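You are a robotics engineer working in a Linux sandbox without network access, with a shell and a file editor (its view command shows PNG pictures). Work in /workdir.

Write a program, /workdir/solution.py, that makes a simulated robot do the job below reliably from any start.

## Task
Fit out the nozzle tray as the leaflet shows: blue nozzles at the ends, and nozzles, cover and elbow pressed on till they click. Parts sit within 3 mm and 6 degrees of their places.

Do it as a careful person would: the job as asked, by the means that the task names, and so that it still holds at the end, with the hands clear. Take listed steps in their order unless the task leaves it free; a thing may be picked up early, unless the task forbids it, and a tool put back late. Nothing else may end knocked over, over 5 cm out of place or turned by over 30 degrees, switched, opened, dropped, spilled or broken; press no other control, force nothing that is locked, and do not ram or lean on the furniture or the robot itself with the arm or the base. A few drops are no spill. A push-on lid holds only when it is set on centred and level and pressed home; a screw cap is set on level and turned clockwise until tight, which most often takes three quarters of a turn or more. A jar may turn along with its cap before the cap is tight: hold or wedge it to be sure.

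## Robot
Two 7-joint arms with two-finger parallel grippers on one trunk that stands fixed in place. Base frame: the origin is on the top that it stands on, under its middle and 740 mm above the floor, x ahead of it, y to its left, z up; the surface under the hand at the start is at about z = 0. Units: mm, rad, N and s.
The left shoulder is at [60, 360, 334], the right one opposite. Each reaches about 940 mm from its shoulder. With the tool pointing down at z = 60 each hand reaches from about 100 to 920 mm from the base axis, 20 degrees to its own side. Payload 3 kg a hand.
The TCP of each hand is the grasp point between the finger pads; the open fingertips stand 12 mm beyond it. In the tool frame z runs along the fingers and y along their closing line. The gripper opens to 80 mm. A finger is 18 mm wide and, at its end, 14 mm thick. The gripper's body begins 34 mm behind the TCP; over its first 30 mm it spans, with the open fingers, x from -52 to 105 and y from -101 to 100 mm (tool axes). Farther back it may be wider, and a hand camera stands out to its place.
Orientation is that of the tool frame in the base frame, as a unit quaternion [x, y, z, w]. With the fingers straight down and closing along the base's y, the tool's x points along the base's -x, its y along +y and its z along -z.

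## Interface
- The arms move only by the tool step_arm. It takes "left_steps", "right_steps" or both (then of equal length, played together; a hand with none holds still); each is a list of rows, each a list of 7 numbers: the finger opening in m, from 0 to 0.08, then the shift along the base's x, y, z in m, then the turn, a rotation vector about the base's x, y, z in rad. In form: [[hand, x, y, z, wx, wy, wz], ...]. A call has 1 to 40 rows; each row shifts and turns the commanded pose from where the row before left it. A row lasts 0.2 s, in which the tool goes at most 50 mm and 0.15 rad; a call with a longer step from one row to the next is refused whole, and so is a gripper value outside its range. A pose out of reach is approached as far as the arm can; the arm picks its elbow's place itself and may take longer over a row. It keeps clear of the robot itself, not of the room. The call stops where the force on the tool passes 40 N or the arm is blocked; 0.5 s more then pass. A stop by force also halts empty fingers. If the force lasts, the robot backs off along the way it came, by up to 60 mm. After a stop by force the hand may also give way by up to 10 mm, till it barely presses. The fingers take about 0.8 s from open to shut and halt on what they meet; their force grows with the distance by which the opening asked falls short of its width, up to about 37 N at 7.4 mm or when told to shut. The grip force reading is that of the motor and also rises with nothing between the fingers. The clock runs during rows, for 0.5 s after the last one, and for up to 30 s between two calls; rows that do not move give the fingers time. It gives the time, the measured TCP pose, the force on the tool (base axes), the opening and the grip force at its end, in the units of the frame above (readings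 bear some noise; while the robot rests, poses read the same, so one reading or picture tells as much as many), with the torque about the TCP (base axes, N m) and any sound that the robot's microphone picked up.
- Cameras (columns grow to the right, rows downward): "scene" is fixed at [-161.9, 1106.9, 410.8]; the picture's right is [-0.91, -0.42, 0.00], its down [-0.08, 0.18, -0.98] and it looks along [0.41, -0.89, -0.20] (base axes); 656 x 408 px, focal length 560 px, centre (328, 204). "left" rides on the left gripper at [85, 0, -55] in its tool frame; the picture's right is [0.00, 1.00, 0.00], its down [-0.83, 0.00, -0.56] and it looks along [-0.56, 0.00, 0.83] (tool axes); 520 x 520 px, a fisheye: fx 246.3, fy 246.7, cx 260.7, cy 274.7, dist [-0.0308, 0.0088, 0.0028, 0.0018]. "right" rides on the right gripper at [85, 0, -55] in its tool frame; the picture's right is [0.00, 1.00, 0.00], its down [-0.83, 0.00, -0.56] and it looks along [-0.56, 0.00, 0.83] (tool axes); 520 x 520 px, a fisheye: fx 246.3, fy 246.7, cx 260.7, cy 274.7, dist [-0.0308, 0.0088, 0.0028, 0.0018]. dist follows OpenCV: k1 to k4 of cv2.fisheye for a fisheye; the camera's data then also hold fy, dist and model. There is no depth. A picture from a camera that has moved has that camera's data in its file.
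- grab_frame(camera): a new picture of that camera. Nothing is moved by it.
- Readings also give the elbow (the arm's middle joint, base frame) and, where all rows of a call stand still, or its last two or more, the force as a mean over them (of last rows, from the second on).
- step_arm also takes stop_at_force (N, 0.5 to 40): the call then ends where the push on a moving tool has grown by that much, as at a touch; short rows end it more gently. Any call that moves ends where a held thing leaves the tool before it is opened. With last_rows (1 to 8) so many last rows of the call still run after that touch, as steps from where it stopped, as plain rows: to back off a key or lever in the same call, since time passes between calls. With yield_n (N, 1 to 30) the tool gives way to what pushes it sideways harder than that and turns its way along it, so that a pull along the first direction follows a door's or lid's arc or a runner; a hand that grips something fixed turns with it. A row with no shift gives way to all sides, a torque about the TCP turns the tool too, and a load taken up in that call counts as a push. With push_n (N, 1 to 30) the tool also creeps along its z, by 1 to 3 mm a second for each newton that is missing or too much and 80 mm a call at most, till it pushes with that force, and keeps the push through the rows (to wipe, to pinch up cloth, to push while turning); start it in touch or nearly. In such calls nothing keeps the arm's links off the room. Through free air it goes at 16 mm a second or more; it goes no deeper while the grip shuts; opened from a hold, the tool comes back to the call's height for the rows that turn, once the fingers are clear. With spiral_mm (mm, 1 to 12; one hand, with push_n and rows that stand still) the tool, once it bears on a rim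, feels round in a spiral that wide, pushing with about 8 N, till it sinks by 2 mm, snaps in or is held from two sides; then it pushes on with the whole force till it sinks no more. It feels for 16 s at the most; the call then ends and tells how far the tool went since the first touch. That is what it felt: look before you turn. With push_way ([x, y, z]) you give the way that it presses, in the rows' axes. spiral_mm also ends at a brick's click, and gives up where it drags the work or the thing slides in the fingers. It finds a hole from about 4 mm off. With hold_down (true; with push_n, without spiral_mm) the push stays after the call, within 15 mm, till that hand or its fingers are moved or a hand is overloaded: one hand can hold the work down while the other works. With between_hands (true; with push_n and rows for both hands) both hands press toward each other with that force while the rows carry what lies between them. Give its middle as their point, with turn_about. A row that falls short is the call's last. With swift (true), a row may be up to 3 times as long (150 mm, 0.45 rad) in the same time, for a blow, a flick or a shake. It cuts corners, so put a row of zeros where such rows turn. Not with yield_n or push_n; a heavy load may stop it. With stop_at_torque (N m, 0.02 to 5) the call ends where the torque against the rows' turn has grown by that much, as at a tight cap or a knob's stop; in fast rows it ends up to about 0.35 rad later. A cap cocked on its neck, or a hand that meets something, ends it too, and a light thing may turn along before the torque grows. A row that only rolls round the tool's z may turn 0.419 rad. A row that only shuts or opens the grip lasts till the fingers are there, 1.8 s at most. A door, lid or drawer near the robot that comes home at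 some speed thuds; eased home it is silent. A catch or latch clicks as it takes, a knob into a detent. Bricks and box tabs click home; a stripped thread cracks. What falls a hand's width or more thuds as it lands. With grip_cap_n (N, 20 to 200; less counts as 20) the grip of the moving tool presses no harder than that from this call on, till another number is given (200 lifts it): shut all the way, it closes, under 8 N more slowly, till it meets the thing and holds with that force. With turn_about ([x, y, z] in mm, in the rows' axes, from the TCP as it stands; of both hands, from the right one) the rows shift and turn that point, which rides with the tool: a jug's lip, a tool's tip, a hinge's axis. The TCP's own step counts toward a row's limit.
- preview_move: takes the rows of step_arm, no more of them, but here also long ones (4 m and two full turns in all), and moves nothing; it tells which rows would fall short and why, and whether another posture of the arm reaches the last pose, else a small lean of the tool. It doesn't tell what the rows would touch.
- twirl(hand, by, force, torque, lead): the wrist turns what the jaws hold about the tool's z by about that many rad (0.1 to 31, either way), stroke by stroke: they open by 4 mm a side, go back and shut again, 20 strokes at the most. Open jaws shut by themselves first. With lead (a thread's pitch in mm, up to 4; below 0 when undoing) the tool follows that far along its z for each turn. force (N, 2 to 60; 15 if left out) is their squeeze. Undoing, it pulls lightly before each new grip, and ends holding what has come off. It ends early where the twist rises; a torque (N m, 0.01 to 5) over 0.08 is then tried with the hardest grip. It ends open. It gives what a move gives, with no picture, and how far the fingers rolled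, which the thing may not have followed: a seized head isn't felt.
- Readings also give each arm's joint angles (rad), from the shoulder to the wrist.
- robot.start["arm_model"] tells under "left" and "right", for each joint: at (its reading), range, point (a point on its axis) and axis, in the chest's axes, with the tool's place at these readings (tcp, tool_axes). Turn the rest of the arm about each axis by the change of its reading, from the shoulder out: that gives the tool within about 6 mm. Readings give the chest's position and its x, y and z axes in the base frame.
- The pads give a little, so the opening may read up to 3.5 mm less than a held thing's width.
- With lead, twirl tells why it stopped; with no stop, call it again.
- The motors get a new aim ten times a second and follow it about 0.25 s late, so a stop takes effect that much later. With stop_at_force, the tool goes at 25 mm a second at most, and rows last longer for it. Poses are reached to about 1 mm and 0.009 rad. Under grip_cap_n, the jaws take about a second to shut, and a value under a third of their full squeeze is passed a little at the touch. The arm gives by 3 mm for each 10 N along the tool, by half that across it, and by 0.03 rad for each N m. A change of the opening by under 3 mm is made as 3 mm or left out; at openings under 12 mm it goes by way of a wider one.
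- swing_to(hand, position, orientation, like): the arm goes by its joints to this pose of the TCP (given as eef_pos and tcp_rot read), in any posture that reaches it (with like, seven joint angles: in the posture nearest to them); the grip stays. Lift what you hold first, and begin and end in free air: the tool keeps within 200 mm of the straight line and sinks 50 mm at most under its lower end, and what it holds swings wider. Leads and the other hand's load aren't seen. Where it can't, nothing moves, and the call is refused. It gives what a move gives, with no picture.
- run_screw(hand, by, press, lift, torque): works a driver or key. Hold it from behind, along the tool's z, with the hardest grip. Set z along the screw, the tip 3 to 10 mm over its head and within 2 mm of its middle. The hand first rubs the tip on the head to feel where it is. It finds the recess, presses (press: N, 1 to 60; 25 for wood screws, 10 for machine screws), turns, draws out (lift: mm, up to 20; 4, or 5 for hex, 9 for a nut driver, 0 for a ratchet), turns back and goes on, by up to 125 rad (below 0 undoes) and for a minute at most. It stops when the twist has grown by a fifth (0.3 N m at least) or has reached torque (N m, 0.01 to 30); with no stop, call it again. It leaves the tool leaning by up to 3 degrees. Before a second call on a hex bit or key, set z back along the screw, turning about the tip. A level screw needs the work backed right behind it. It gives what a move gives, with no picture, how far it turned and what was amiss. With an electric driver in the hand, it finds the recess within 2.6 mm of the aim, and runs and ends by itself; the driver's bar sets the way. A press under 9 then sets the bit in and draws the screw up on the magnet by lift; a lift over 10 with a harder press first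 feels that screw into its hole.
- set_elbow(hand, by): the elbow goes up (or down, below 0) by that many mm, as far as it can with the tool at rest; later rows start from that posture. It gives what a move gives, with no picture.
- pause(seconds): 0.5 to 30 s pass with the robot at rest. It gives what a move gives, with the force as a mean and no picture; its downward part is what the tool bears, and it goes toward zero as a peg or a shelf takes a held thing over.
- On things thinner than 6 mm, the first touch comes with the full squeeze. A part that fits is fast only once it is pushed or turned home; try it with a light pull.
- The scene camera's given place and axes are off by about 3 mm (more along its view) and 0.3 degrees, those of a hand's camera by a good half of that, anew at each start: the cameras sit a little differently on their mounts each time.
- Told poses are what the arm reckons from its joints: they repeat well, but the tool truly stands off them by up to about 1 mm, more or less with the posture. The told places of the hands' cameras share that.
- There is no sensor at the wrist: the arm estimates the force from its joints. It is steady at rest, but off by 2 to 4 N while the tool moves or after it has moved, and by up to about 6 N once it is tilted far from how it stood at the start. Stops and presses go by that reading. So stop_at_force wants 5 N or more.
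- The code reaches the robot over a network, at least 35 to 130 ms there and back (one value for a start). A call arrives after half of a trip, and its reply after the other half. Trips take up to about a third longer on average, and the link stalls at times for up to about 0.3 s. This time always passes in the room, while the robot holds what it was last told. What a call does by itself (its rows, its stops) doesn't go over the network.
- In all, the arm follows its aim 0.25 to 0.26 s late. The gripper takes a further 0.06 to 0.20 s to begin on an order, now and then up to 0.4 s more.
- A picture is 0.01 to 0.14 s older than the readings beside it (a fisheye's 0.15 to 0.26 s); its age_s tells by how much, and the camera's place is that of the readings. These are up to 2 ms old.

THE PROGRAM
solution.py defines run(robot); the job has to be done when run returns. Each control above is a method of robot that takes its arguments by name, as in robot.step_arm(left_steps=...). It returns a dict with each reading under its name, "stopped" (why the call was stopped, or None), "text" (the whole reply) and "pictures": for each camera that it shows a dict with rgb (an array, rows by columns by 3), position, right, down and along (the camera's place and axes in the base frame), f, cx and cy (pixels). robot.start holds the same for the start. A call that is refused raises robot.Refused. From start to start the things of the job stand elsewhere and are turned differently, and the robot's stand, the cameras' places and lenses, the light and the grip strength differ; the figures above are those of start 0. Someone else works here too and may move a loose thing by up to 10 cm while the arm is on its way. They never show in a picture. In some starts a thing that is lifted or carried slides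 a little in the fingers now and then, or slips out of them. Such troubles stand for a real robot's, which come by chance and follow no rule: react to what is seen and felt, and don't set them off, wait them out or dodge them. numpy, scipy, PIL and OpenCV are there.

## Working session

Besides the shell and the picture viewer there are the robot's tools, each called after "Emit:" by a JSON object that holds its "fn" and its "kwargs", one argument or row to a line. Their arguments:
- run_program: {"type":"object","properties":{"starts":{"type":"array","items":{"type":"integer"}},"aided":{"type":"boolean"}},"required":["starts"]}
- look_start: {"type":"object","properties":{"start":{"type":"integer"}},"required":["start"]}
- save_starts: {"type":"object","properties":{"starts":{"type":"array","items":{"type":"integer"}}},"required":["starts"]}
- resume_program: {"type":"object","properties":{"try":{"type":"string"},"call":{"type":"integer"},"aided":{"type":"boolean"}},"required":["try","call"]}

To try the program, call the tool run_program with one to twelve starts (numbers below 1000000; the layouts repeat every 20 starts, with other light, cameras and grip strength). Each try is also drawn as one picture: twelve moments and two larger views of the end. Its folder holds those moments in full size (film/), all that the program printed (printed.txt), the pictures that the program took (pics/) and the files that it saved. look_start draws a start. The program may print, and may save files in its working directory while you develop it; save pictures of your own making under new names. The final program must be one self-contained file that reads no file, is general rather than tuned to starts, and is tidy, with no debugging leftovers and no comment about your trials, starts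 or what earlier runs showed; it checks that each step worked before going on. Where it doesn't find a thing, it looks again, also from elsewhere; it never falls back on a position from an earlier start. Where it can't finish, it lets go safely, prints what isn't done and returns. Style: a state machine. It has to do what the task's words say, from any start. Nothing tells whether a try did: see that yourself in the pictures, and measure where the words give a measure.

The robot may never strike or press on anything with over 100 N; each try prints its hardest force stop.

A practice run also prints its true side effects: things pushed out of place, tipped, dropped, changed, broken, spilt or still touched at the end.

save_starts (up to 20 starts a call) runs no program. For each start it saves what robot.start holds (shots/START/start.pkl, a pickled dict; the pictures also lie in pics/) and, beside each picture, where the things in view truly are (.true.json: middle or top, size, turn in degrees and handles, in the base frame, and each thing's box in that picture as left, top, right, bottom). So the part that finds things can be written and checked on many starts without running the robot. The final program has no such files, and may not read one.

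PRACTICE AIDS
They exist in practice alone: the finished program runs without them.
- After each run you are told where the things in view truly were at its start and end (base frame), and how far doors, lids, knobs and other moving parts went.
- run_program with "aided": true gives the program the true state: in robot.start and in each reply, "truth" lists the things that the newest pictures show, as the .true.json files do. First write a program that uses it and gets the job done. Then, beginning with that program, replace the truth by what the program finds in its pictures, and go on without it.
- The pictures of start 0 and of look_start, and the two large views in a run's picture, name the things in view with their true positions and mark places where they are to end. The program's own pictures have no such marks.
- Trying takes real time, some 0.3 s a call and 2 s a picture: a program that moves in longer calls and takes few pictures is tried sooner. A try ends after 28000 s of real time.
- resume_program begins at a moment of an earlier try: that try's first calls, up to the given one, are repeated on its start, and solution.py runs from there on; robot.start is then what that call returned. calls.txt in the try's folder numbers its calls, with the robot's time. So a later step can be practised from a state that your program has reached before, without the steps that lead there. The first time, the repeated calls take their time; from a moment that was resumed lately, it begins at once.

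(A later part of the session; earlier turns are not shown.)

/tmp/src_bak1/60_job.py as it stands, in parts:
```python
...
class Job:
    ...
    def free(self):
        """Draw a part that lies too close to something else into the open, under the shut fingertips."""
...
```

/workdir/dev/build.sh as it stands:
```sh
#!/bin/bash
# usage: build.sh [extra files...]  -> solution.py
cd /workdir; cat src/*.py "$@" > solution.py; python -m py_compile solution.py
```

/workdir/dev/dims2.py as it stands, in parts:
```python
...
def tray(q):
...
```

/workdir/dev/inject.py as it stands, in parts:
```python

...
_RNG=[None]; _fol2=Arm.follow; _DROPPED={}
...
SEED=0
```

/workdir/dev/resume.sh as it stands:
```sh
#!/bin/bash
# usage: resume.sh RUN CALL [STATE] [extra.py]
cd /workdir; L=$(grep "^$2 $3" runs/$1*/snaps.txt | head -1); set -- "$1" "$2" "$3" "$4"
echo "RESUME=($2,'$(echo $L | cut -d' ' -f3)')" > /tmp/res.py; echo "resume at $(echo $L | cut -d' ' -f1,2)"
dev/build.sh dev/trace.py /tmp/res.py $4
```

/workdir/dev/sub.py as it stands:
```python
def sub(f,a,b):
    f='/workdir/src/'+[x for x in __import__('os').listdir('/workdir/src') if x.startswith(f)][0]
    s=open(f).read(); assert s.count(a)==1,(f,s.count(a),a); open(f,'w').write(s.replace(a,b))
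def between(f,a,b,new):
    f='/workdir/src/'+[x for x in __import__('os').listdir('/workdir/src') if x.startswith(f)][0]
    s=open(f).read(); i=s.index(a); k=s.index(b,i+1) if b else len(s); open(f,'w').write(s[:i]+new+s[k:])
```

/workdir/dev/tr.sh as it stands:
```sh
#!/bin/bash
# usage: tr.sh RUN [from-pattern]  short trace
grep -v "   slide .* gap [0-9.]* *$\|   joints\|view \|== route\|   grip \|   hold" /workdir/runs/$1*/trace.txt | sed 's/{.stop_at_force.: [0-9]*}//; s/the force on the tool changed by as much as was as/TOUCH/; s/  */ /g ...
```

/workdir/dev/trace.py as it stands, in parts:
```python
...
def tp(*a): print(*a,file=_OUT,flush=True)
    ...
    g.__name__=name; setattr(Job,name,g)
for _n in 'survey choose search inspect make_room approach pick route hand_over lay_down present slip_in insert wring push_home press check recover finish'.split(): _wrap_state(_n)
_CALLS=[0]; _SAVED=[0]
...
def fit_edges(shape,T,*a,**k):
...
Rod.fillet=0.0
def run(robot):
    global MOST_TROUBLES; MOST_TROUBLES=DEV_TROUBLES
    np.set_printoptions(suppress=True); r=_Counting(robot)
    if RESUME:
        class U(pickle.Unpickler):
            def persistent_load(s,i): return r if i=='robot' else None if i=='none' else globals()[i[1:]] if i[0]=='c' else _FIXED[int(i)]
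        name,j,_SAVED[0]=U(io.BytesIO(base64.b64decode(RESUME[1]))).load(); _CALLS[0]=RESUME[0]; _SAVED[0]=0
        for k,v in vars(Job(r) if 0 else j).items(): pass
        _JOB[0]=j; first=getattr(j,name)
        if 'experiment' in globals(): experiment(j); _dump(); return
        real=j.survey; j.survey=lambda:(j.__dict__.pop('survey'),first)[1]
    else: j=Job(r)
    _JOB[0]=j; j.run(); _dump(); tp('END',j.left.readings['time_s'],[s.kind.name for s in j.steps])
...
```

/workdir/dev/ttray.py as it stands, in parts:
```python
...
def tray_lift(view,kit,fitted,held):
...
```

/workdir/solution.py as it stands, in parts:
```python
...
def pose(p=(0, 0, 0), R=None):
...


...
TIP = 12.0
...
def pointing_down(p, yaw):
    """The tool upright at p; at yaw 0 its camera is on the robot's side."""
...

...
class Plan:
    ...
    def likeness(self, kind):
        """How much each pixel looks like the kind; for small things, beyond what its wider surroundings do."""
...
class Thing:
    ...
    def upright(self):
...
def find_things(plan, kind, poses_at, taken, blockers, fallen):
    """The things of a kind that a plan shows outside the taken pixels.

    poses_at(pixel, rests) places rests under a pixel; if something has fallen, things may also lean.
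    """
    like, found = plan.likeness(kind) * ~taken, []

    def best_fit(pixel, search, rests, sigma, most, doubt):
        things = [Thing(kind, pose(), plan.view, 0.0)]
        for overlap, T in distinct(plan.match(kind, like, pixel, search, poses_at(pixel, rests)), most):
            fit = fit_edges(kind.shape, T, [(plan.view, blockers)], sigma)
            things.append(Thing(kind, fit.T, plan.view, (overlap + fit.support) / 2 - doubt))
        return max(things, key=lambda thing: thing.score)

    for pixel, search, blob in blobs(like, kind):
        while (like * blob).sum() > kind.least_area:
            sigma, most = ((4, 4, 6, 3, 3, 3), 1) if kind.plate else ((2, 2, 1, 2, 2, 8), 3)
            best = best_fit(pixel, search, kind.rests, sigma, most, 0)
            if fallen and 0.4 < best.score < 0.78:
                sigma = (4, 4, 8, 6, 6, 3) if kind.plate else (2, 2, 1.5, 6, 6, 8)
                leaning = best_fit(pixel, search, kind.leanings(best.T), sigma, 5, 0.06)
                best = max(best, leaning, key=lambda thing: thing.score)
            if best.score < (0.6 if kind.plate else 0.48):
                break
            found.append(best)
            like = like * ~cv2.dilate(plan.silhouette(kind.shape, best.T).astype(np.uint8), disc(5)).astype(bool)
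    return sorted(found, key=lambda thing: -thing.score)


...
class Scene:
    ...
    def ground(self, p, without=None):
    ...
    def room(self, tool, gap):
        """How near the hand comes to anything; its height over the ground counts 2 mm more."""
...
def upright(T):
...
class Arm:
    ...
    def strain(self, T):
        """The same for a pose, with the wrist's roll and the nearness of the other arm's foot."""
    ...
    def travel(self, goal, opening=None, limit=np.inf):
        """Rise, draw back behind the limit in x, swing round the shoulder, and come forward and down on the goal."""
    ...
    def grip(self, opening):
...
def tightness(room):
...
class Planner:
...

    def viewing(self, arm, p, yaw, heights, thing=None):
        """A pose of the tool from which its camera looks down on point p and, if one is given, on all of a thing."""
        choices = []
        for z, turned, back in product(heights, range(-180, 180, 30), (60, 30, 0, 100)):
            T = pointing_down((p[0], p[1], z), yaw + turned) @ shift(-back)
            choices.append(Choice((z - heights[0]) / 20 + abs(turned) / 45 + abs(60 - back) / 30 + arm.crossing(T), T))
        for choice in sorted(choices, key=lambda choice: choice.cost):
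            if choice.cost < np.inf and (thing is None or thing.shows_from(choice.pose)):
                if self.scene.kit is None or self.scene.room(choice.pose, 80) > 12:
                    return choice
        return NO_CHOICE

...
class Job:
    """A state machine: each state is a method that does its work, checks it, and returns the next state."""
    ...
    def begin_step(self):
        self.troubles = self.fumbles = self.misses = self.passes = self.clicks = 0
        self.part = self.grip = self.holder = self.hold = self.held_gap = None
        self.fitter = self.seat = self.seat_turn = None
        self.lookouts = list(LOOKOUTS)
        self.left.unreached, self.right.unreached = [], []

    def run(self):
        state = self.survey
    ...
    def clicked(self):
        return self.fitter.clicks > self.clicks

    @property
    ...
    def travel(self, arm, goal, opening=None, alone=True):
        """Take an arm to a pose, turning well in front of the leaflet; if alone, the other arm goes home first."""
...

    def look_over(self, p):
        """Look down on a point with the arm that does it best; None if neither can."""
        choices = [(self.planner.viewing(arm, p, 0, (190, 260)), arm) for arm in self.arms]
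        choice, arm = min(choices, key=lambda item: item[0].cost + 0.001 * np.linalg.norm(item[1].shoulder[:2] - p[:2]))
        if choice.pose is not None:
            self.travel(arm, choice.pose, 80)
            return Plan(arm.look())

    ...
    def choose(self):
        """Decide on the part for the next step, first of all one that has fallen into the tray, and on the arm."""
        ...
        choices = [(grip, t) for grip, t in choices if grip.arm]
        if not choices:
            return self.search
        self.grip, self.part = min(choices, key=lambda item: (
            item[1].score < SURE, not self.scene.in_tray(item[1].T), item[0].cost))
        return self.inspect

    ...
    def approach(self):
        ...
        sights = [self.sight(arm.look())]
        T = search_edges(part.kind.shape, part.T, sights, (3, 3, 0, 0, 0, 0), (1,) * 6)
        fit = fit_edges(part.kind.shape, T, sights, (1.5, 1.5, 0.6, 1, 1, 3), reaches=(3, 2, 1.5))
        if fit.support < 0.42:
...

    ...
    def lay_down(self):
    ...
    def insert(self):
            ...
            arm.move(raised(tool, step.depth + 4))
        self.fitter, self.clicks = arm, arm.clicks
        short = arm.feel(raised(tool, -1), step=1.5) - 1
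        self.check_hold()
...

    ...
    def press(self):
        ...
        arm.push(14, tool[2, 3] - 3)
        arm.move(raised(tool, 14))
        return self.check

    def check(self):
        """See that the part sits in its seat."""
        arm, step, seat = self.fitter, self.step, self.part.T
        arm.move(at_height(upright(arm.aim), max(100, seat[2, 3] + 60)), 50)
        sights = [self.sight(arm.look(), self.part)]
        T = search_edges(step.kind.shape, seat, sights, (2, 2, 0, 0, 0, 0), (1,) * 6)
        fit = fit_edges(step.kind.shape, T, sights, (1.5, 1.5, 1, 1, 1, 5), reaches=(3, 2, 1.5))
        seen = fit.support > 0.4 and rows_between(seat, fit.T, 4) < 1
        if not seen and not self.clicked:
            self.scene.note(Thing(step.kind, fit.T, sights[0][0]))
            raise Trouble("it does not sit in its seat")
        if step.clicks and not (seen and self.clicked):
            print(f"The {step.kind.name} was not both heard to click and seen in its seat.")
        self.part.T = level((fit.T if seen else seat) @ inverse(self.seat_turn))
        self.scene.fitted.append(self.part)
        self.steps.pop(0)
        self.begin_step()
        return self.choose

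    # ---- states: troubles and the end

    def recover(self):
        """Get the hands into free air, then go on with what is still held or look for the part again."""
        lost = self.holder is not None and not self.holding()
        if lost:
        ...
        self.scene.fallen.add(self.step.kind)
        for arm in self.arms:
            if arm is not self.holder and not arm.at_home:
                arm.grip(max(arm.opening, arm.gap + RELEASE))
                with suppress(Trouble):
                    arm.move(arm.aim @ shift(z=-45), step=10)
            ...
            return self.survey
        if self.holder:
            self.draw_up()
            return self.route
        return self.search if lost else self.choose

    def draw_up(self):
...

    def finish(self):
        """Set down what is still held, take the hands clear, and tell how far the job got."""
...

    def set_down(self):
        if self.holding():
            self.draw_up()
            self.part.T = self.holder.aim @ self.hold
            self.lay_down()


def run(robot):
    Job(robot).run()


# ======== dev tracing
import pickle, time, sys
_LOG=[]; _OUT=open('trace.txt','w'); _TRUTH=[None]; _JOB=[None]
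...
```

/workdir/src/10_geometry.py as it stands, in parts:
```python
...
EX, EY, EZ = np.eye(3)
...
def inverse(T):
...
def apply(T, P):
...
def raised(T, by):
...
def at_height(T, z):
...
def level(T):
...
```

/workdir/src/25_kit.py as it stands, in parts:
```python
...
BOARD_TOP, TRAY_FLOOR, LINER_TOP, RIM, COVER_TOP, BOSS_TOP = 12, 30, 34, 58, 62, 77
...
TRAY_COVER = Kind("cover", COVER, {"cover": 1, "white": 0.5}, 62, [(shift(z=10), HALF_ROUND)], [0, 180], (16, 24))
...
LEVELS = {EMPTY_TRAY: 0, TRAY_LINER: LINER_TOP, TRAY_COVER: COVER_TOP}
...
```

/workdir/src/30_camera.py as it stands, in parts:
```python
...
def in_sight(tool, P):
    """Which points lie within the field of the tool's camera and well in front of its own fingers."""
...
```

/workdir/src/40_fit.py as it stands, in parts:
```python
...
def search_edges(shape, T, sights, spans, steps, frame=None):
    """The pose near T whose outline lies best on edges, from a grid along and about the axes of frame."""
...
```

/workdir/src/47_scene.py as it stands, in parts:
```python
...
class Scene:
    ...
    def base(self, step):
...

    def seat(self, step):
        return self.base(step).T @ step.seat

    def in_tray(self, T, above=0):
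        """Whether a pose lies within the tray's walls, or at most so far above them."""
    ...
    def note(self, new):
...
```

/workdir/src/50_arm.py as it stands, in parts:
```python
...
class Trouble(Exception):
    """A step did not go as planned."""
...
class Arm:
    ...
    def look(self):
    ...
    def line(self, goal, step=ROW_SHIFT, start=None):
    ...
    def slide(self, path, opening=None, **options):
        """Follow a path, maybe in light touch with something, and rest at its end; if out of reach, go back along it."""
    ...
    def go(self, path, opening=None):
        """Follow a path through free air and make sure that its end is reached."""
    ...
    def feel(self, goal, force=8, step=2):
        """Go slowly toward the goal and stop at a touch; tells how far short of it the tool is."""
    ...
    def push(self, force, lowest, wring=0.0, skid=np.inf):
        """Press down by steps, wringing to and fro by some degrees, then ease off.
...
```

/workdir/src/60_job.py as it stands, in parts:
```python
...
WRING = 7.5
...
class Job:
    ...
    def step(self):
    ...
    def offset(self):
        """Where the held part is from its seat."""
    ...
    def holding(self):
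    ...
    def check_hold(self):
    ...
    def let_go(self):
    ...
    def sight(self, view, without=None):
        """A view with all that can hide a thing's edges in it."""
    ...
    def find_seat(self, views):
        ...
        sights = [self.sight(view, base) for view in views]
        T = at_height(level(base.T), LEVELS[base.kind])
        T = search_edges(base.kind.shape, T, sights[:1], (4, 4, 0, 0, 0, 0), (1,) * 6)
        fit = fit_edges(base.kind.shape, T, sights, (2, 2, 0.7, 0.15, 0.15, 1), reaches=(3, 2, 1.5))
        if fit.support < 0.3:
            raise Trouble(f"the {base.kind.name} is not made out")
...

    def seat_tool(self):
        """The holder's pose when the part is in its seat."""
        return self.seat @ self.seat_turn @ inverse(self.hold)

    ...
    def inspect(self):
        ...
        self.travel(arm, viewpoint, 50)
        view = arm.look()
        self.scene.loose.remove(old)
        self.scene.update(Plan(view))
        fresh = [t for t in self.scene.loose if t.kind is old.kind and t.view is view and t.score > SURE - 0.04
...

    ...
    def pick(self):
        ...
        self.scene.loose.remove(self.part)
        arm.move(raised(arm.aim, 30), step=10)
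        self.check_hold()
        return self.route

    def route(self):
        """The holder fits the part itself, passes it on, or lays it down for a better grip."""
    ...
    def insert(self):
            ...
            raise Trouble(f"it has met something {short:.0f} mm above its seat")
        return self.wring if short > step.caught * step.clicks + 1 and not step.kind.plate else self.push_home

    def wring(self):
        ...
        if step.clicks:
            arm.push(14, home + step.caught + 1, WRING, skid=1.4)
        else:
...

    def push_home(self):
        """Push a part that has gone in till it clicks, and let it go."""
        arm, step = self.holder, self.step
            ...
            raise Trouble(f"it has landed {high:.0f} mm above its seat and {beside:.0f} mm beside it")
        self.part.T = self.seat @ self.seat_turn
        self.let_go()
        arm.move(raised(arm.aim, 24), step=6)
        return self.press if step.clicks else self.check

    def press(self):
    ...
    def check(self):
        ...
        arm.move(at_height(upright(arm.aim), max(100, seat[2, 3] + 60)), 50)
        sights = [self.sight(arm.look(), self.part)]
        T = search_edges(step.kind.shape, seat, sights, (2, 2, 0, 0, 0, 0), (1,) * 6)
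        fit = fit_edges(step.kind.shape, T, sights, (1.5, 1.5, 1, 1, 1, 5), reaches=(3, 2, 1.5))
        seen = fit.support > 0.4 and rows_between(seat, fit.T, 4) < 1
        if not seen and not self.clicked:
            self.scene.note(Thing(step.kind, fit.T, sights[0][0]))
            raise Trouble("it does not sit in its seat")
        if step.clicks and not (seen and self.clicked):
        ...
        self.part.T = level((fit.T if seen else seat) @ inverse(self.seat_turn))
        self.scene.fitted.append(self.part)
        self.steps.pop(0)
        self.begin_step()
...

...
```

View /workdir/v/b.png

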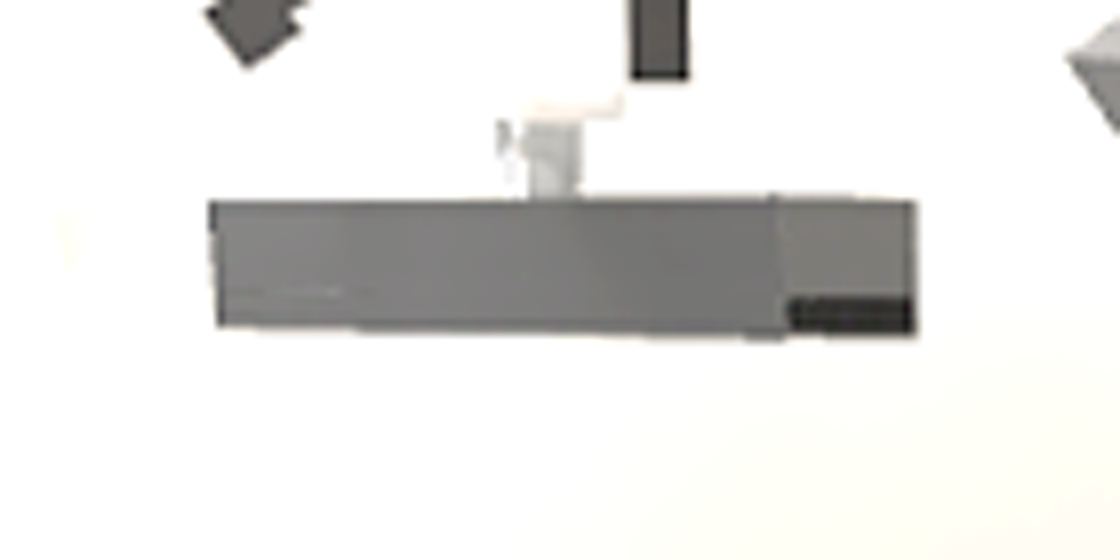

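```bash
cd /workdir/dev; cp -r ../src /tmp/src_bak3; cat > /tmp/ed.py <<'EOF'
from sub import *
# nominal places
sub('47_','''    def seat(self, step):
        return self.base(step).T @ step.seat
''','''    def place(self, kind):
        """Where the tray, the liner or the cover belongs."""
        return raised(self.kit, LEVELS[kind])

    def seat(self, step):
        return self.place(step.base) @ step.seat
''')
sub('60_','''        T = at_height(level(base.T), LEVELS[base.kind])
        T = search_edges(base.kind.shape, T, sights[:1], (4, 4, 0, 0, 0, 0), (1,) * 6)
        fit = fit_edges(base.kind.shape, T, sights, (2, 2, 0.7, 0.15, 0.15, 1), reaches=(3, 2, 1.5))
''','''        T = search_edges(base.kind.shape, self.scene.place(base.kind), sights[:1], (4, 4, 0, 0, 0, 0), (1,) * 6)
        fit = fit_edges(base.kind.shape, T, sights, (2, 2, 0.7, 0.15, 0.15, 0.5), reaches=(3, 2, 1.5))
''')
sub('60_','''    def seat_tool(self):
''','''    def tray_lift(self, view):
        """The move by which the tray has left its place if the view shows it lifted off the board, else None."""
        top = next((t for t in self.scene.fitted if t.kind is TRAY_COVER), self.scene.tray)
        home, rim = self.scene.place(top.kind), raised(self.scene.kit, RIM)
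        sights = [self.sight(view, top)]
        T = search_edges(top.kind.shape, raised(home, 3), sights, (6, 3, 6, 0, 1.8, 0), (1.5, 1.5, 1.5, 1, 0.6, 1), rim)
        fit = fit_edges(top.kind.shape, T, sights, (3, 2, 3, 0.5, 1, 1), rim, reaches=(3, 2, 1.5))
        move, P = fit.T @ inverse(home), apply(rim, np.outer(range(-150, 151, 10), EX))
        lifted = in_sight(view.tool, P) & (apply(move, P)[:, 2] > RIM + 2.5)
        return move if fit.support > 0.4 and lifted.any() else None

    def draw_up(self):
        """Lift what is held, and tell whether it came free. A part that takes the tray along is put back."""
        arm, start = self.holder, self.holder.aim
        if self.scene.in_tray(start @ self.hold, 32):
            arm.slide(arm.line(raised(start, 8), 2))
            if self.holding() and self.tray_lift(arm.look()) is not None:
                arm.feel(start, step=1.5)
                return False
        arm.move(raised(start, 30), step=10)
        return True

    def seat_tool(self):
''')
sub('60_','''        arm.move(raised(arm.aim, 30), step=10)
        self.check_hold()
        return self.route

    def route''','''        if not self.draw_up():
            return self.release
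        self.check_hold()
        return self.route

    def route''')
sub('60_','''        return self.wring if short > step.caught * step.clicks + 1 and not step.kind.plate else self.push_home
''','''        return self.wring if short > (3 if step.clicks else 1) and not step.kind.plate else self.push_home
''')
sub('60_','arm.push(14, home + step.caught + 1, WRING, skid=1.4)','arm.push(16, home + 3.5, WRING, skid=1.4)')
sub('60_','''        """Push a part that has gone in till it clicks, and let it go."""''','''        """Push a part that has gone in till it clicks."""''')
sub('60_','''        self.part.T = self.seat @ self.seat_turn
        self.let_go()
        arm.move(raised(arm.aim, 24), step=6)
        return self.press if step.clicks else self.check
''','''        return self.release

    def release(self):
        """Let go of a part that is fast in the tray."""
        if self.holder is not self.fitter:
            self.fitter, self.clicks = self.holder, self.holder.clicks
        low = self.offset[2] < 2
        self.part.T = self.seat @ self.seat_turn
        arm = self.let_go()
        arm.move(raised(arm.aim, 24), step=6)
        return self.check if low and not self.step.clicks else self.press
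''')
sub('60_','''        sights = [self.sight(arm.look(), self.part)]
        T = search_edges(step.kind.shape, seat,''','''        view = arm.look()
        sights = [self.sight(view, self.part)]
        T = search_edges(step.kind.shape, seat,''')
EOF
PYTHONPATH=. python /tmp/ed.py; grep -n "def release" -B3 -A60 ../src/60_job.py | head -10
```

```text
426-            raise Trouble(f"it has landed {high:.0f} mm above its seat and {beside:.0f} mm beside it")
427-        return self.release
428-
429:    def release(self):
430-        """Let go of a part that is fast in the tray."""
431-        if self.holder is not self.fitter:
432-            self.fitter, self.clicks = self.holder, self.holder.clicks
433-        low = self.offset[2] < 2
434-        self.part.T = self.seat @ self.seat_turn
435-        arm = self.let_go()
```

```bash
cd /workdir/dev; cat > /tmp/ed.py <<'EOF'
from sub import *
between('60_','    def tray_lift(self','    def seat_tool(self','''    def lifted_end(self, view):
        """0 if the view shows the tray standing on the board; else 1 or -1 for the end that is the higher one."""
        top = next((t for t in self.scene.fitted if t.kind is TRAY_COVER), self.scene.tray)
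        shape, home, rim = top.kind.shape, self.scene.place(top.kind), raised(self.scene.kit, RIM)
        sights = [self.sight(view, top)]
        T = search_edges(shape, raised(home, 3), sights, (6, 3, 6, 0, 1.8, 0), (1.5, 1.5, 1.5, 1, 0.6, 1), rim)
        fit = fit_edges(shape, T, sights, (3, 2, 3, 0.5, 1, 1), rim, reaches=(3, 2, 1.5))
        P = apply(fit.T @ inverse(home) @ rim, np.outer(range(-150, 151, 10), EX))
        lifted = fit.support > 0.4 and np.any(in_sight(view.tool, P) & (P[:, 2] > RIM + 2.5))
        return lifted * (1 if P[-1, 2] > P[0, 2] else -1)

    def draw_up(self):
        """Lift what is held, and tell whether it came free. A part that takes the tray along is put back."""
        arm, start = self.holder, self.holder.aim
        if self.scene.in_tray(start @ self.hold, 32):
            arm.slide(arm.line(raised(start, 8), 2))
            if self.holding() and self.lifted_end(arm.look()):
                arm.feel(start, step=1.5)
                return False
        arm.move(raised(start, 30), step=10)
        return True

''')
sub('60_','''        if self.holder is not self.fitter:
            self.fitter, self.clicks = self.holder, self.holder.clicks
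        low = self.offset[2] < 2
        self.part.T = self.seat @ self.seat_turn
        arm = self.let_go()
        arm.move(raised(arm.aim, 24), step=6)
        return self.check if low and not self.step.clicks else self.press
''','''        seated = self.offset[2] < 2 and not self.step.clicks
        self.part.T = self.seat @ self.seat_turn
        self.fitter = arm = self.let_go()
        arm.move(raised(arm.aim, 24), step=6)
        return self.check_tray if seated else self.press
''')
sub('60_','''        arm.move(raised(tool, 14))
        return self.check

''','''        arm.move(raised(tool, 14))
        return self.check_tray

    def check_tray(self):
        """See that the light tray still stands between its clamps; a doubt is tested from higher up."""
        arm = self.fitter
        for rise in (0, 45):
            arm.move(raised(self.checkpoint(), rise), 50)
            self.high_end = self.lifted_end(arm.look())
            if not self.high_end:
                return self.check
        return self.reseat

    def reseat(self):
        """One end of the tray hangs on its clamp: take the tray by its sides and slide it up to the other clamp."""
        arm, back = self.fitter, self.fitter.aim
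        tool = self.planner.tray_grip(arm)
        self.travel(arm, raised(tool, 45), 80)
        if arm.feel(tool, step=3) < 3:
            arm.grip(0)
            arm.feel(pose(-15 * self.high_end * self.scene.kit[:3, 0]) @ tool, force=10, step=1)
            arm.grip(80)
        self.travel(arm, back)
        self.troubles += 1
        return self.check_tray

''')
sub('60_','''        arm.move(at_height(upright(arm.aim), max(100, seat[2, 3] + 60)), 50)
        view = arm.look()
        sights = [self.sight(view, self.part)]
''','''        arm.move(self.checkpoint())
        sights = [self.sight(arm.look(), self.part)]
''')
sub('60_','''    def look_over(self, p):''','''    def checkpoint(self):
        """The pose from which the arm that has fitted a part looks back at it."""
        return at_height(upright(self.fitter.aim), max(100, self.seat[2, 3] + 60))

    def look_over(self, p):''')
sub('60_','''        return self.fitter.clicks > self.clicks
''','''        return self.left.clicks + self.right.clicks > 0
''')
sub('60_','''        self.troubles = self.fumbles = self.misses = self.passes = self.clicks = 0
''','''        self.troubles = self.fumbles = self.misses = self.passes = self.high_end = 0
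''')
sub('60_','''        self.left.unreached, self.right.unreached = [], []

    def run''','''        for arm in self.arms:
            arm.unreached, arm.clicks = [], 0

    def run''')
sub('60_','''        self.fitter, self.clicks = arm, arm.clicks
''','')
sub('60_','''        if not choices:
            return self.search
''','''        if not choices:
            return self.search
        self.seat, self.seat_turn = self.scene.seat(self.step), pose()
''')
between('60_','''        if self.holder:
            self.draw_up()''','    def finish(self','''        if self.holder:
            return self.route if self.draw_up() else self.release
        return self.search if lost else self.choose

''')
between('60_','    def set_down(self','def run(robot)','''    def set_down(self):
        """Lay down what is held; failing that, let it go where it touches ground."""
        with suppress(Trouble):
            if self.holding() and self.draw_up():
                self.part.T = self.holder.aim @ self.hold
                self.lay_down()
        if self.holding():
            self.holder.feel(at_height(self.holder.aim, TIP))
            arm = self.let_go()
            arm.move(raised(arm.aim, 30), step=10)


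''')
sub('55_','''    def viewing(self''','''    def tray_grip(self, arm):
        """A grip across the whole tray, above its clamps."""
        tools = [self.scene.kit @ pointing_down((x, 0, RIM), yaw) for x in range(-120, 121, 40) for yaw in (0, 180)]
        return min(tools, key=lambda tool: arm.strain(tool) + tightness(self.scene.room(tool, 80)))

    def viewing(self''')
# plates: search along their length
sub('45_','''            fit = fit_edges(kind.shape, T, [(plan.view, blockers)], sigma)
''','''            fit = fit_edges(kind.shape, T, sights, sigma)
            if kind.plate:
                T = search_edges(kind.shape, fit.T, sights, (20, 0, 0, 0, 0, 0), (1,) * 6, fit.T)
                fit = fit_edges(kind.shape, T, sights, sigma)
''')
sub('45_','''    like, found = plan.likeness(kind) * ~taken, []
''','''    like, found, sights = plan.likeness(kind) * ~taken, [], [(plan.view, blockers)]
''')
sub('60_','''        T = search_edges(part.kind.shape, part.T, sights, (3, 3, 0, 0, 0, 0), (1,) * 6)
''','''        spans = (3 + 12 * part.kind.plate, 3, 0, 0, 0, 0)
        T = search_edges(part.kind.shape, part.T, sights, spans, (1,) * 6, level(part.T))
''')
EOF
PYTHONPATH=. python /tmp/ed.py; cd ..; sed -i "s/wring push_home press check recover/wring push_home release press check_tray reseat check recover/" dev/trace.py; grep -n "clicks" src/*.py; dev/resume.sh 047_start23 280 check; cat >> solution.py <<'EOF'
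_run=run
def run(robot):
    ck=Job.check
    def first(self):
        Job.check=ck; self.high_end=0; self.right.clicks=0; self.left.clicks=1; return self.check_tray
    Job.check=first
    _run(robot)
EOF
```

```text
src/25_kit.py:99:# surely passed the last rim, and whether it clicks.
src/25_kit.py:100:Step = namedtuple("Step", "kind base seat depth caught clicks")
src/50_arm.py:42:        self.clicks = 0
src/50_arm.py:114:            self.clicks += any(sound in str(reply.get("heard")) for sound in ("snap", "click"))
src/50_arm.py:228:        pressing, clicks, start = 0.0, self.clicks, self.measured
src/50_arm.py:232:            if self.clicks > clicks or pressing > force or self.measured[2, 3] < lowest or skidded:
src/60_job.py:36:            arm.unreached, arm.clicks = [], 0
src/60_job.py:58:        return self.left.clicks + self.right.clicks > 0
src/60_job.py:404:        return self.wring if short > (3 if step.clicks else 1) and not step.kind.plate else self.push_home
src/60_job.py:409:        if step.clicks:
src/60_job.py:417:        if step.clicks and not self.clicked and self.offset[2] < step.depth - 3:
src/60_job.py:422:        """Push a part that has gone in till it clicks."""
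src/60_job.py:424:        if step.clicks and not self.clicked and self.offset[2] < step.caught + 3:
src/60_job.py:437:        seated = self.offset[2] < 2 and not self.step.clicks
src/60_job.py:490:        if step.clicks and not (seen and self.clicked):
resume at 280 check
```

Emit:
{"fn": "resume_program", "kwargs": {
  "try": "047_start23",
  "call": 280,
  "aided": true
}}

```text
start 23: the program ran to its end; ended at 862 s after 164 calls; force stops 0; side effects: none; picture: runs/048_start23/film.png
truly, at the start (base frame, mm): tray liner middle [440.0, 80.0, 30.0], turned -90.0 degrees; splash cone middle [330.0, -259.0, 23.0], turned -105.0 degrees; white drip nozzle middle [367.0, 232.0, 20.0], turned -21.0 degrees; white drip nozzle middle [340.0, 112.0, 28.0], turned -90.0 degrees; blue drip nozzle middle [340.0, 156.0, 28.0], turned -90.0 degrees; white drip nozzle middle [367.0, 69.0, 20.0], turned 160.0 degrees; white drip nozzle middle [340.0, -20.0, 28.0], turned -90.0 degrees; blue drip nozzle middle [340.0, 24.0, 28.0], turned -90.0 degrees; tray cover middle [468.0, -248.0, 25.0], turned -87.0 degrees; feed elbow middle [390.0, -420.0, 20.0], turned -85.0 degrees; tray leaflet middle [623.0, -105.0, 133.0], turned -89.0 degrees; tray kit board middle [335.0, -110.0, 16.0], turned -90.0 degrees
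truly, at the end (base frame, mm): tray cover middle [250.0, -110.0, 65.0], turned 90.0 degrees; feed elbow middle [390.0, -421.0, 21.0], turned -85.0 degrees
Not done: cover, elbow
```

```bash
cd /workdir; dev/tr.sh 048_start23 | grep -v "   push " | head -120
```

```text
== check_tray [blue nozzle] t=568.2 call=280
 fit lifted_end nozzle tray sup 0.76 at [250.4 -115.2 1.4] d [-0.4 -1.4 -0.1] ERR [0.3 -1.3 -1.6] tilt 1.4/1 yaw -90.0/-90.0
 fit lifted_end nozzle tray sup 0.83 at [250.5 -115. 1.6] d [-0.3 0.3 0. ] ERR [0.5 -1.1 -1.5] tilt 1.5/1 yaw -90.0/-90.0
== reseat [blue nozzle] t=570.9 call=284
 feel left at [250.3 9.5 57.7] goal [250.2 9.5 58. ] F [-0.2, -2.0, 0.1] gap 79.6 
 feel left at [250.3 13.3 57.5] goal [250.2 24.5 58. ] F [2.3, -4.6, -0.6] gap 61.7 TOUCH 
== check_tray [blue nozzle] t=585.8 call=290
 fit lifted_end nozzle tray sup 0.83 at [250.2 -111. -1.2] d [-0.6 -0.5 -1.2] ERR [0.1 -0.9 -1.2] tilt 0.2/0 yaw -89.9/-90.0
== check [blue nozzle] t=586.8 call=292
 fit check drip sup 0.71 at [249.8 -235.2 32.8] d [-0.2 -0.3 -0.7] ERR [-0.3 -1.2 -1.2] tilt 0.8/1 yaw -44.9/-135.0
== choose [cone] t=588.2 call=294
 part [331.4 -257.2 22.3] up=True sc=0.88 grip left cost 0.1 w28.0 o40 at [331.4 -257. 32.2] yaw -135 lean 0 room 5.3 cpu 0.1
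== inspect [cone] t=588.2 call=294
 part [331. -259.1 22.5] up=True sc=0.90 grip left cost 0.1 w28.0 o40 at [331.1 -259.4 32.4] yaw -135 lean 0 room 5.0 cpu 1.3
== approach [cone] t=591.3 call=296
 fit approach cone sup 0.88 at [330.8 -259.9 11.9] d [-0.3 0.5 -0.1] ERR [0.8 -0.8 -0.1] tilt 0.7/0 yaw -0.1/-105.0
== pick [cone] t=595.7 call=298
 feel left at [330.8 -259.9 32.6] goal [331. -260.2 32.4] F [0.4, -2.0, 0.6] gap 39.7 
== present [cone] t=602.8 call=302
 fit find_in_hand cone sup 0.84 at [219.5 -93.2 101.7] d [0.1 0.1 0. ] ERR [0.4 -0.2 -0.3] tilt 0.4/1 yaw -74.6/-180.0
 fit find_in_hand cone sup 0.84 at [219.6 -93.3 101.8] d [0.3 0. 0.2] ERR [0.5 -0.3 -0.2] tilt 0.7/1 yaw -74.7/-180.0
 fit find_seat liner sup 0.92 at [249.9 -110.5 33.8] d [0.1 0.1 -0.2] ERR [0.9 -1.5 -0.2] tilt 0.1/0 yaw -90.0/90.0
 fit find_in_hand cone sup 0.83 at [249.8 -109.7 57.7] d [0. -0. -0.1] ERR [0.8 0.2 -0.3] tilt 0.3/1 yaw -75.1/-180.0
 fit find_in_hand cone sup 0.82 at [250. -109.8 57.9] d [0.2 -0.1 0. ] ERR [1. 0.2 -0.1] tilt 0.3/1 yaw -75.1/-180.0
 fit find_seat liner sup 0.86 at [250.1 -110.5 33.9] d [0.3 0. -0.1] ERR [1.1 -1.5 -0.1] tilt 0.1/0 yaw -90.2/90.0
== insert [cone] t=608.8 call=306
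 feel left at [250. -110.7 68.3] goal [249.8 -110.5 53.7] F [0.9, -1.4, 0.1] gap 27.1 TOUCH 
== wring [cone] t=612.7 call=308
 push left at [250. -110.7 66.6] goal [249.8 -110.5 66.3] F [1.8, -1.4, 0.1] gap 27.1 
 push left at [250.1 -111. 64.6] goal [249.8 -110.5 64.3] F [2.2, -0.8, -0.7] gap 27.1 
 push left at [250.3 -110.8 62.1] goal [249.8 -110.5 62.3] F [1.9, -1.6, 0.0] gap 27.1 
 push left at [250.2 -111.2 60.6] goal [249.8 -110.5 60.3] F [1.8, -1.1, -0.9] gap 27.1 
 push left at [250.2 -110.9 58.4] goal [249.8 -110.5 58.3] F [1.4, -0.8, 0.1] gap 27.1 
 push left at [249.7 -110.9 56.6] goal [249.8 -110.5 56.3] F [0.8, -0.9, -2.0] gap 27.1 
 push left at [249.6 -111.2 55.5] goal [249.8 -110.5 54.3] F [2.3, 0.0, 1.3] gap 27.1 
 push left at [250.2 -111.1 54.5] goal [249.8 -110.5 52.3] F [-0.1, 1.2, 8.2] gap 27.1 
 push left at [250.1 -111.2 54.2] goal [249.8 -110.5 50.3] F [1.3, 2.3, 12.0] gap 27.1 
 push left at [250.1 -111.2 54.2] goal [249.8 -110.5 52.7] F [1.0, 0.5, 7.0] gap 27.1 
 fit find_in_hand cone sup 0.91 at [250.1 -111.4 33.9] d [-0.2 -0. 0.7] ERR [1.1 -0.3 -0.1] tilt 0.3/0 yaw -75.5/180.0
 fit find_in_hand cone sup 0.91 at [250.3 -111.5 34.2] d [0. -0.1 -0.1] ERR [1.4 -0.4 0.2] tilt 0.4/0 yaw -75.2/180.0
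== push_home [cone] t=626.6 call=319
== release [cone] t=626.6 call=319
== check_tray [cone] t=629.9 call=321
 fit lifted_end nozzle tray sup 0.76 at [250.2 -108.8 -1.5] d [-0.6 -0.7 -0. ] ERR [0.2 2.5 -1.5] tilt 0.4/0 yaw -89.9/-90.0
== check [cone] t=630.9 call=323
 fit check cone sup 0.86 at [250.2 -111.3 34.3] d [0.1 0.2 0.4] ERR [1.3 -0.3 0.3] tilt 0.6/0 yaw -75.2/180.0
== choose [cover] t=632.4 call=325
 part [470.9 -253.4 14.5] up=True sc=0.85 grip left cost 0.4 w24.0 o36 at [471. -253.4 34.6] yaw 3 lean 0 room 3.6 cpu 0.0
== inspect [cover] t=632.4 call=325
 part [469. -248.6 16.2] up=True sc=0.86 grip left cost 0.4 w24.0 o36 at [469. -248.6 36.4] yaw 3 lean 0 room 3.9 cpu 1.3
== approach [cover] t=639.6 call=327
 fit approach cover sup 0.80 at [468.7 -248.8 20. ] d [0.6 -0.1 -0.3] ERR [0.7 -0.8 -2.5] tilt 0.8/0 yaw 93.4/-87.0
== pick [cover] t=642.6 call=329
 feel left at [467.6 -248.4 36.8] goal [468.7 -248.8 36. ] F [1.8, -1.7, -0.1] gap 36.1 
== present [cover] t=649.7 call=333
 fit find_in_hand cover sup 0.87 at [216.7 -111.8 106. ] d [-0.3 0. 0.7] ERR [0.7 -0.8 -1.5] tilt 0.3/1 yaw -89.9/90.0
 fit find_in_hand cover sup 0.87 at [216.7 -111.8 106. ] d [-0.3 0. -0.3] ERR [0.7 -0.8 -1.5] tilt 0.3/1 yaw -89.9/90.0
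 fit find_seat nozzle tray sup 0.83 at [251.1 -111.9 -0.8] d [-0.6 -0.4 -0.8] ERR [1.1 -0.9 -0.8] tilt 0.1/0 yaw -90.3/-90.0
 fit find_in_hand cover sup 0.90 at [251.5 -112.4 75.1] d [0.1 0. 0. ] ERR [0.5 -0.4 -1.4] tilt 0.3/0 yaw -90.4/90.0
 fit find_in_hand cover sup 0.90 at [251.5 -112.4 75.1] d [0.1 0. 0. ] ERR [0.5 -0.4 -1.4] tilt 0.3/0 yaw -90.4/90.0
 fit find_seat nozzle tray sup 0.80 at [251.2 -112. -0.7] d [-0.6 -0.5 -0.7] ERR [1.1 -1. -0.7] tilt 0.2/0 yaw -90.3/-90.0
== slip_in [cover] t=658.9 call=337
== insert [cover] t=664.1 call=338
 feel left at [252.6 -111.7 78.1] goal [252.4 -112.1 76.5] F [-2.0, 3.2, 6.5] gap 23.3 
== push_home [cover] t=665.3 call=339
 push left at [252.7 -111.7 78. ] goal [252.4 -112.1 74.5] F [-3.6, 5.6, 10.3] gap 23.3 
 push left at [252.1 -111.3 76.9] goal [252.4 -112.1 72.5] F [-3.6, 6.9, 13.2] gap 23.3 snap 
 push left at [252.1 -111.3 76.9] goal [252.4 -112.1 75.2] F [-2.9, 5.4, 7.9] gap 23.3 
== release [cover] t=669.0 call=342
== press [cover] t=672.0 call=344
 feel left at [250.9 -112.6 89.2] goal [251. -112. 85.3] F [-0.5, -0.9, -0.2] gap 0.0 TOUCH 
 push left at [250.7 -112.7 89.2] goal [251. -112.1 87.2] F [-3.6, 2.0, 5.6] gap 0.0 
 push left at [250.7 -112.7 89.1] goal [251. -112.1 85.2] F [-4.2, 4.0, 11.3] gap 0.0 
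 push left at [250.7 -112.8 89.1] goal [251. -112.1 83.2] F [-4.8, 5.9, 16.9] gap 0.0 
 push left at [250.7 -112.7 89.2] goal [251. -112.1 87. ] F [-1.6, -2.1, 4.6] gap 0.0 
== check_tray [cover] t=682.0 call=351
 fit lifted_end nozzle tray sup 0.43 at [253.4 -110.5 5. ] d [-0.3 -0.9 0.5] ERR [2.5 -0.2 5. ] tilt 0.5/0 yaw -89.7/-90.0
 fit lifted_end nozzle tray sup 0.44 at [252.6 -108.9 6.6] d [0.3 2.2 0.6] ERR [1.9 2.3 6.6] tilt 2.0/0 yaw -89.4/-90.0
== reseat [cover] t=684.7 call=355
 feel left at [250.3 9. 57.9] goal [250.2 9.5 58. ] F [1.4, -0.7, 0.1] gap 79.5 
 feel left at [250.2 9.7 57.8] goal [250.2 24.5 58. ] F [1.6, -2.9, -0.2] gap 61.7 TOUCH 
== check_tray [cover] t=700.9 call=361
 fit lifted_end nozzle tray sup 0.43 at [253. -110.1 5.3] d [0.7 0.5 0.8] ERR [2.9 0.2 5.3] tilt 0.4/0 yaw -89.8/-90.0
 fit lifted_end nozzle tray sup 0.45 at [251.7 -111.3 5. ] d [1. -1.7 0.4] ERR [1.6 -1.2 4.9] tilt 0.3/0 yaw -90.0/-90.0
== reseat [cover] t=703.4 call=365
 feel left at [250. 8.7 58.3] goal [250.2 9.5 58. ] F [2.2, -2.4, 0.3] gap 79.8 
 feel left at [250.4 8.8 58.3] goal [250.2 24.5 58. ] F [3.6, -2.1, 0.2] gap 61.7 TOUCH 
== check_tray [cover] t=719.3 call=371
 fit lifted_end nozzle tray sup 0.43 at [253.7 -110. 5.1] d [-0. 0.5 0.6] ERR [3.8 0.2 5.1] tilt 0.3/0 yaw -89.9/-90.0
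 fit lifted_end nozzle tray sup 0.44 at [252.3 -108.1 6.5] d [-0. 1.5 0.5] ERR [2.6 3. 6.4] tilt 2.0/0 yaw -89.5/-90.0
== reseat [cover] t=721.9 call=375
 swing left [-0.5 0.3 1.7 2.3 -0.4 0.9 -1.7] -> [1.1 -0. 0.1 2.3 0. 0.9 -2. ] err [-0.5 0.4 0.1]
 feel left at [250.3 10. 58.2] goal [250.2 9.5 58. ] F [-0.5, -2.3, -1.4] gap 79.8 
 feel left at [250.3 10.2 58.2] goal [250.2 24.5 58. ] F [-0.3, -2.8, -1.3] gap 61.7 TOUCH 
== check_tray [cover] t=742.7 call=383
 fit lifted_end nozzle tray sup 0.47 at [251.9 -108.4 4.6] d [-1.8 -1.2 0.1] ERR [2.3 1.8 4.6] tilt 0.7/0 yaw -90.1/-90.0
 fit lifted_end nozzle tray sup 0.45 at [253.2 -110.4 5.7] d [0.9 0.1 1.2] ERR [2.9 -0.4 5.7] tilt 0.5/0 yaw -90.3/-90.0
== reseat [cover] t=745.5 call=387
 feel left at [250. 8.9 58.4] goal [250.2 9.5 58. ] F [0.4, -0.3, -1.0] gap 79.8 
 feel left at [250.4 8.1 58.3] goal [250.3 -5.5 58. ] F [1.1, 0.0, -0.3] gap 61.7 TOUCH 
== check_tray [cover] t=761.2 call=393
 fit lifted_end nozzle tray sup 0.46 at [252.8 -111. 5.2] d [-0.9 -1.4 -0.8] ERR [2.8 0.1 5.2] tilt 0.2/0 yaw -89.9/-90.0
 fit lifted_end nozzle tray sup 0.46 at [252.9 -111.5 5.9] d [2.1 -0.4 1.4] ERR [2.5 -0.4 5.9] tilt 0.7/0 yaw -90.0/-90.0
== reseat [cover] t=764.2 call=397
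 feel left at [250.1 9.3 58.4] goal [250.2 9.5 58. ] F [0.0, -1.8, 0.7] gap 79.8 
 feel left at [250.4 10.2 58.3] goal [250.2 24.5 58. ] F [0.7, -1.8, -0.1] gap 61.7 TOUCH 
== check_tray [cover] t=780.8 call=403
 fit lifted_end nozzle tray sup 0.45 at [252.9 -110.2 5.1] d [0.6 0.4 0.6] ERR [2.8 -0. 5.1] tilt 0.3/0 yaw -90.0/-90.0
 fit lifted_end nozzle tray sup 0.47 at [252.5 -110.2 5.6] d [1.7 -0.6 1.1] ERR [2.1 -0.1 5.6] tilt 0.6/0 yaw -90.0/-90.0
== reseat [cover] t=783.8 call=407
 feel left at [250.1 8.7 58.3] goal [250.2 9.5 58. ] F [1.8, -0.1, 1.2] gap 79.8 
 feel left at [250.3 8.7 58.3] goal [250.2 24.5 58. ] F [1.6, -1.0, -0.3] gap 61.7 TOUCH 
== check_tray [cover] t=799.5 call=413
 fit lifted_end nozzle tray sup 0.47 at [253.3 -110. 5.1] d [-0.4 -0.4 0.5] ERR [3.3 0.2 5.1] tilt 0.3/0 yaw -90.1/-90.0
 fit lifted_end nozzle tray sup 0.44 at [252.1 -108.6 6.3] d [-0.2 1. 0.3] ERR [2.2 2.4 6.3] tilt 1.5/0 yaw -89.8/-90.0
== reseat [cover] t=802.4 call=417
 feel left at [250.2 8.8 58.6] goal [250.2 9.5 58. ] F [0.7, -0.6, -2.5] gap 79.8 
 feel left at [250.3 8.9 58.6] goal [250.2 24.5 58. ] F [0.4, -1.4, -2.3] gap 61.7 TOUCH 
== check_tray [cover] t=818.2 call=423
 fit lifted_end nozzle tray sup 0.46 at [252.9 -110.2 5.2] d [0.6 0.3 0.7] ERR [2.7 -0.1 5.2] tilt 0.3/0 yaw -90.0/-90.0
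```

```bash
cd /workdir/dev; cat > /tmp/ed.py <<'EOF'
from sub import *
sub('60_','''        self.part.T = self.seat @ self.seat_turn
        self.fitter = arm''','''        self.part.T = self.seat @ self.seat_turn
        self.scene.fitted.append(self.part)
        self.fitter = arm''')
sub('60_','''        if not seen and not self.clicked:
            self.scene.note(''','''        if not seen and not self.clicked:
            self.scene.fitted.remove(self.part)
            self.scene.note(''')
sub('60_','''        self.scene.fitted.append(self.part)
        self.steps.pop(0)''','''        self.steps.pop(0)''')
sub('60_','''        if self.scene.in_tray(start @ self.hold, 32):
''','''        if self.scene.in_tray(start @ self.hold, 32) and not self.part.kind.plate:
''')
sub('60_','''        tool = self.planner.tray_grip(arm)
        self.travel(arm, raised(tool, 45), 80)
        if arm.feel(tool, step=3) < 3:
            arm.grip(0)
            arm.feel(pose(-15 * self.high_end * self.scene.kit[:3, 0]) @ tool, force=10, step=1)
            arm.grip(80)
        self.travel(arm, back)
        self.troubles += 1
        return self.check_tray
''','''        tool, slid = self.planner.tray_grip(arm), 0
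        self.travel(arm, raised(tool, 45), 80)
        if arm.feel(tool, step=3) < 3:
            arm.grip(0)
            slid = 15 - arm.feel(pose(-15 * self.high_end * self.scene.kit[:3, 0]) @ tool, force=10, step=1)
            arm.grip(80)
        self.travel(arm, back)
        return self.check_tray if slid > 2.5 else self.check
''')
sub('60_','''        return self.search if lost else self.choose

''','''        if self.part in self.scene.fitted:
            return self.check
        return self.search if lost else self.choose

''')
EOF
PYTHONPATH=. python /tmp/ed.py; sed -n '/def recover/,$p' ../src/60_job.py
```

```text
    def recover(self):
        """Get the hands into free air, then go on with what is still held or look for the part again."""
        lost = self.holder is not None and not self.holding()
        if lost:
            self.lookouts, self.holder = [self.holder.aim[:3, 3]] + LOOKOUTS, None
        self.fumbles += not lost and self.holder is None
        self.scene.fallen.add(self.step.kind)
        for arm in self.arms:
            if arm is not self.holder and not arm.at_home:
                arm.grip(max(arm.opening, arm.gap + RELEASE))
                with suppress(Trouble):
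                    arm.move(arm.aim @ shift(z=-45), step=10)
        if self.scene.kit is None:
            return self.survey
        if self.holder:
            return self.route if self.draw_up() else self.release
        if self.part in self.scene.fitted:
            return self.check
        return self.search if lost else self.choose

    def finish(self):
        """Set down what is still held, take the hands clear, and tell how far the job got."""
        for action in (self.set_down, lambda: self.send_home(self.left), lambda: self.send_home(self.right)):
            try:
                action()
            except (Trouble, self.robot.Refused) as trouble:
                print(f"At the end: {trouble}")
        left = ", ".join(step.kind.name for step in self.steps)
        print(f"Not done: {left}" if left else "The tray is fitted out.")

    def set_down(self):
        """Lay down what is held; failing that, let it go where it touches ground."""
        with suppress(Trouble):
            if self.holding() and self.draw_up():
                self.part.T = self.holder.aim @ self.hold
                self.lay_down()
        if self.holding():
            self.holder.feel(at_height(self.holder.aim, TIP))
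            arm = self.let_go()
            arm.move(raised(arm.aim, 30), step=10)


def run(robot):
    Job(robot).run()
```

```bash
cd /workdir/dev; cat > /tmp/ed.py <<'EOF'
from sub import *
sub('60_','''        if self.part in self.scene.fitted:
            return self.check
''','''        if self.part in self.scene.fitted:
            return self.press if self.step.clicks and not self.clicked else self.check
''')
EOF
PYTHONPATH=. python /tmp/ed.py; cat >> inject.py <<'EOF'
_ph=Job.push_home; _FAST=set()
def push_home(self):
    r=_ph(self)
    if not self.part.kind.plate and len(self.steps) not in _FAST and _RNG[0].random()<0.2:
        _FAST.add(len(self.steps)); tp('   INJECT fast'); raise Trouble('injected: fast')
    return r
Job.push_home=push_home
EOF
cd ..; dev/build.sh dev/trace.py dev/inject.py
```

```text
(no output)
```

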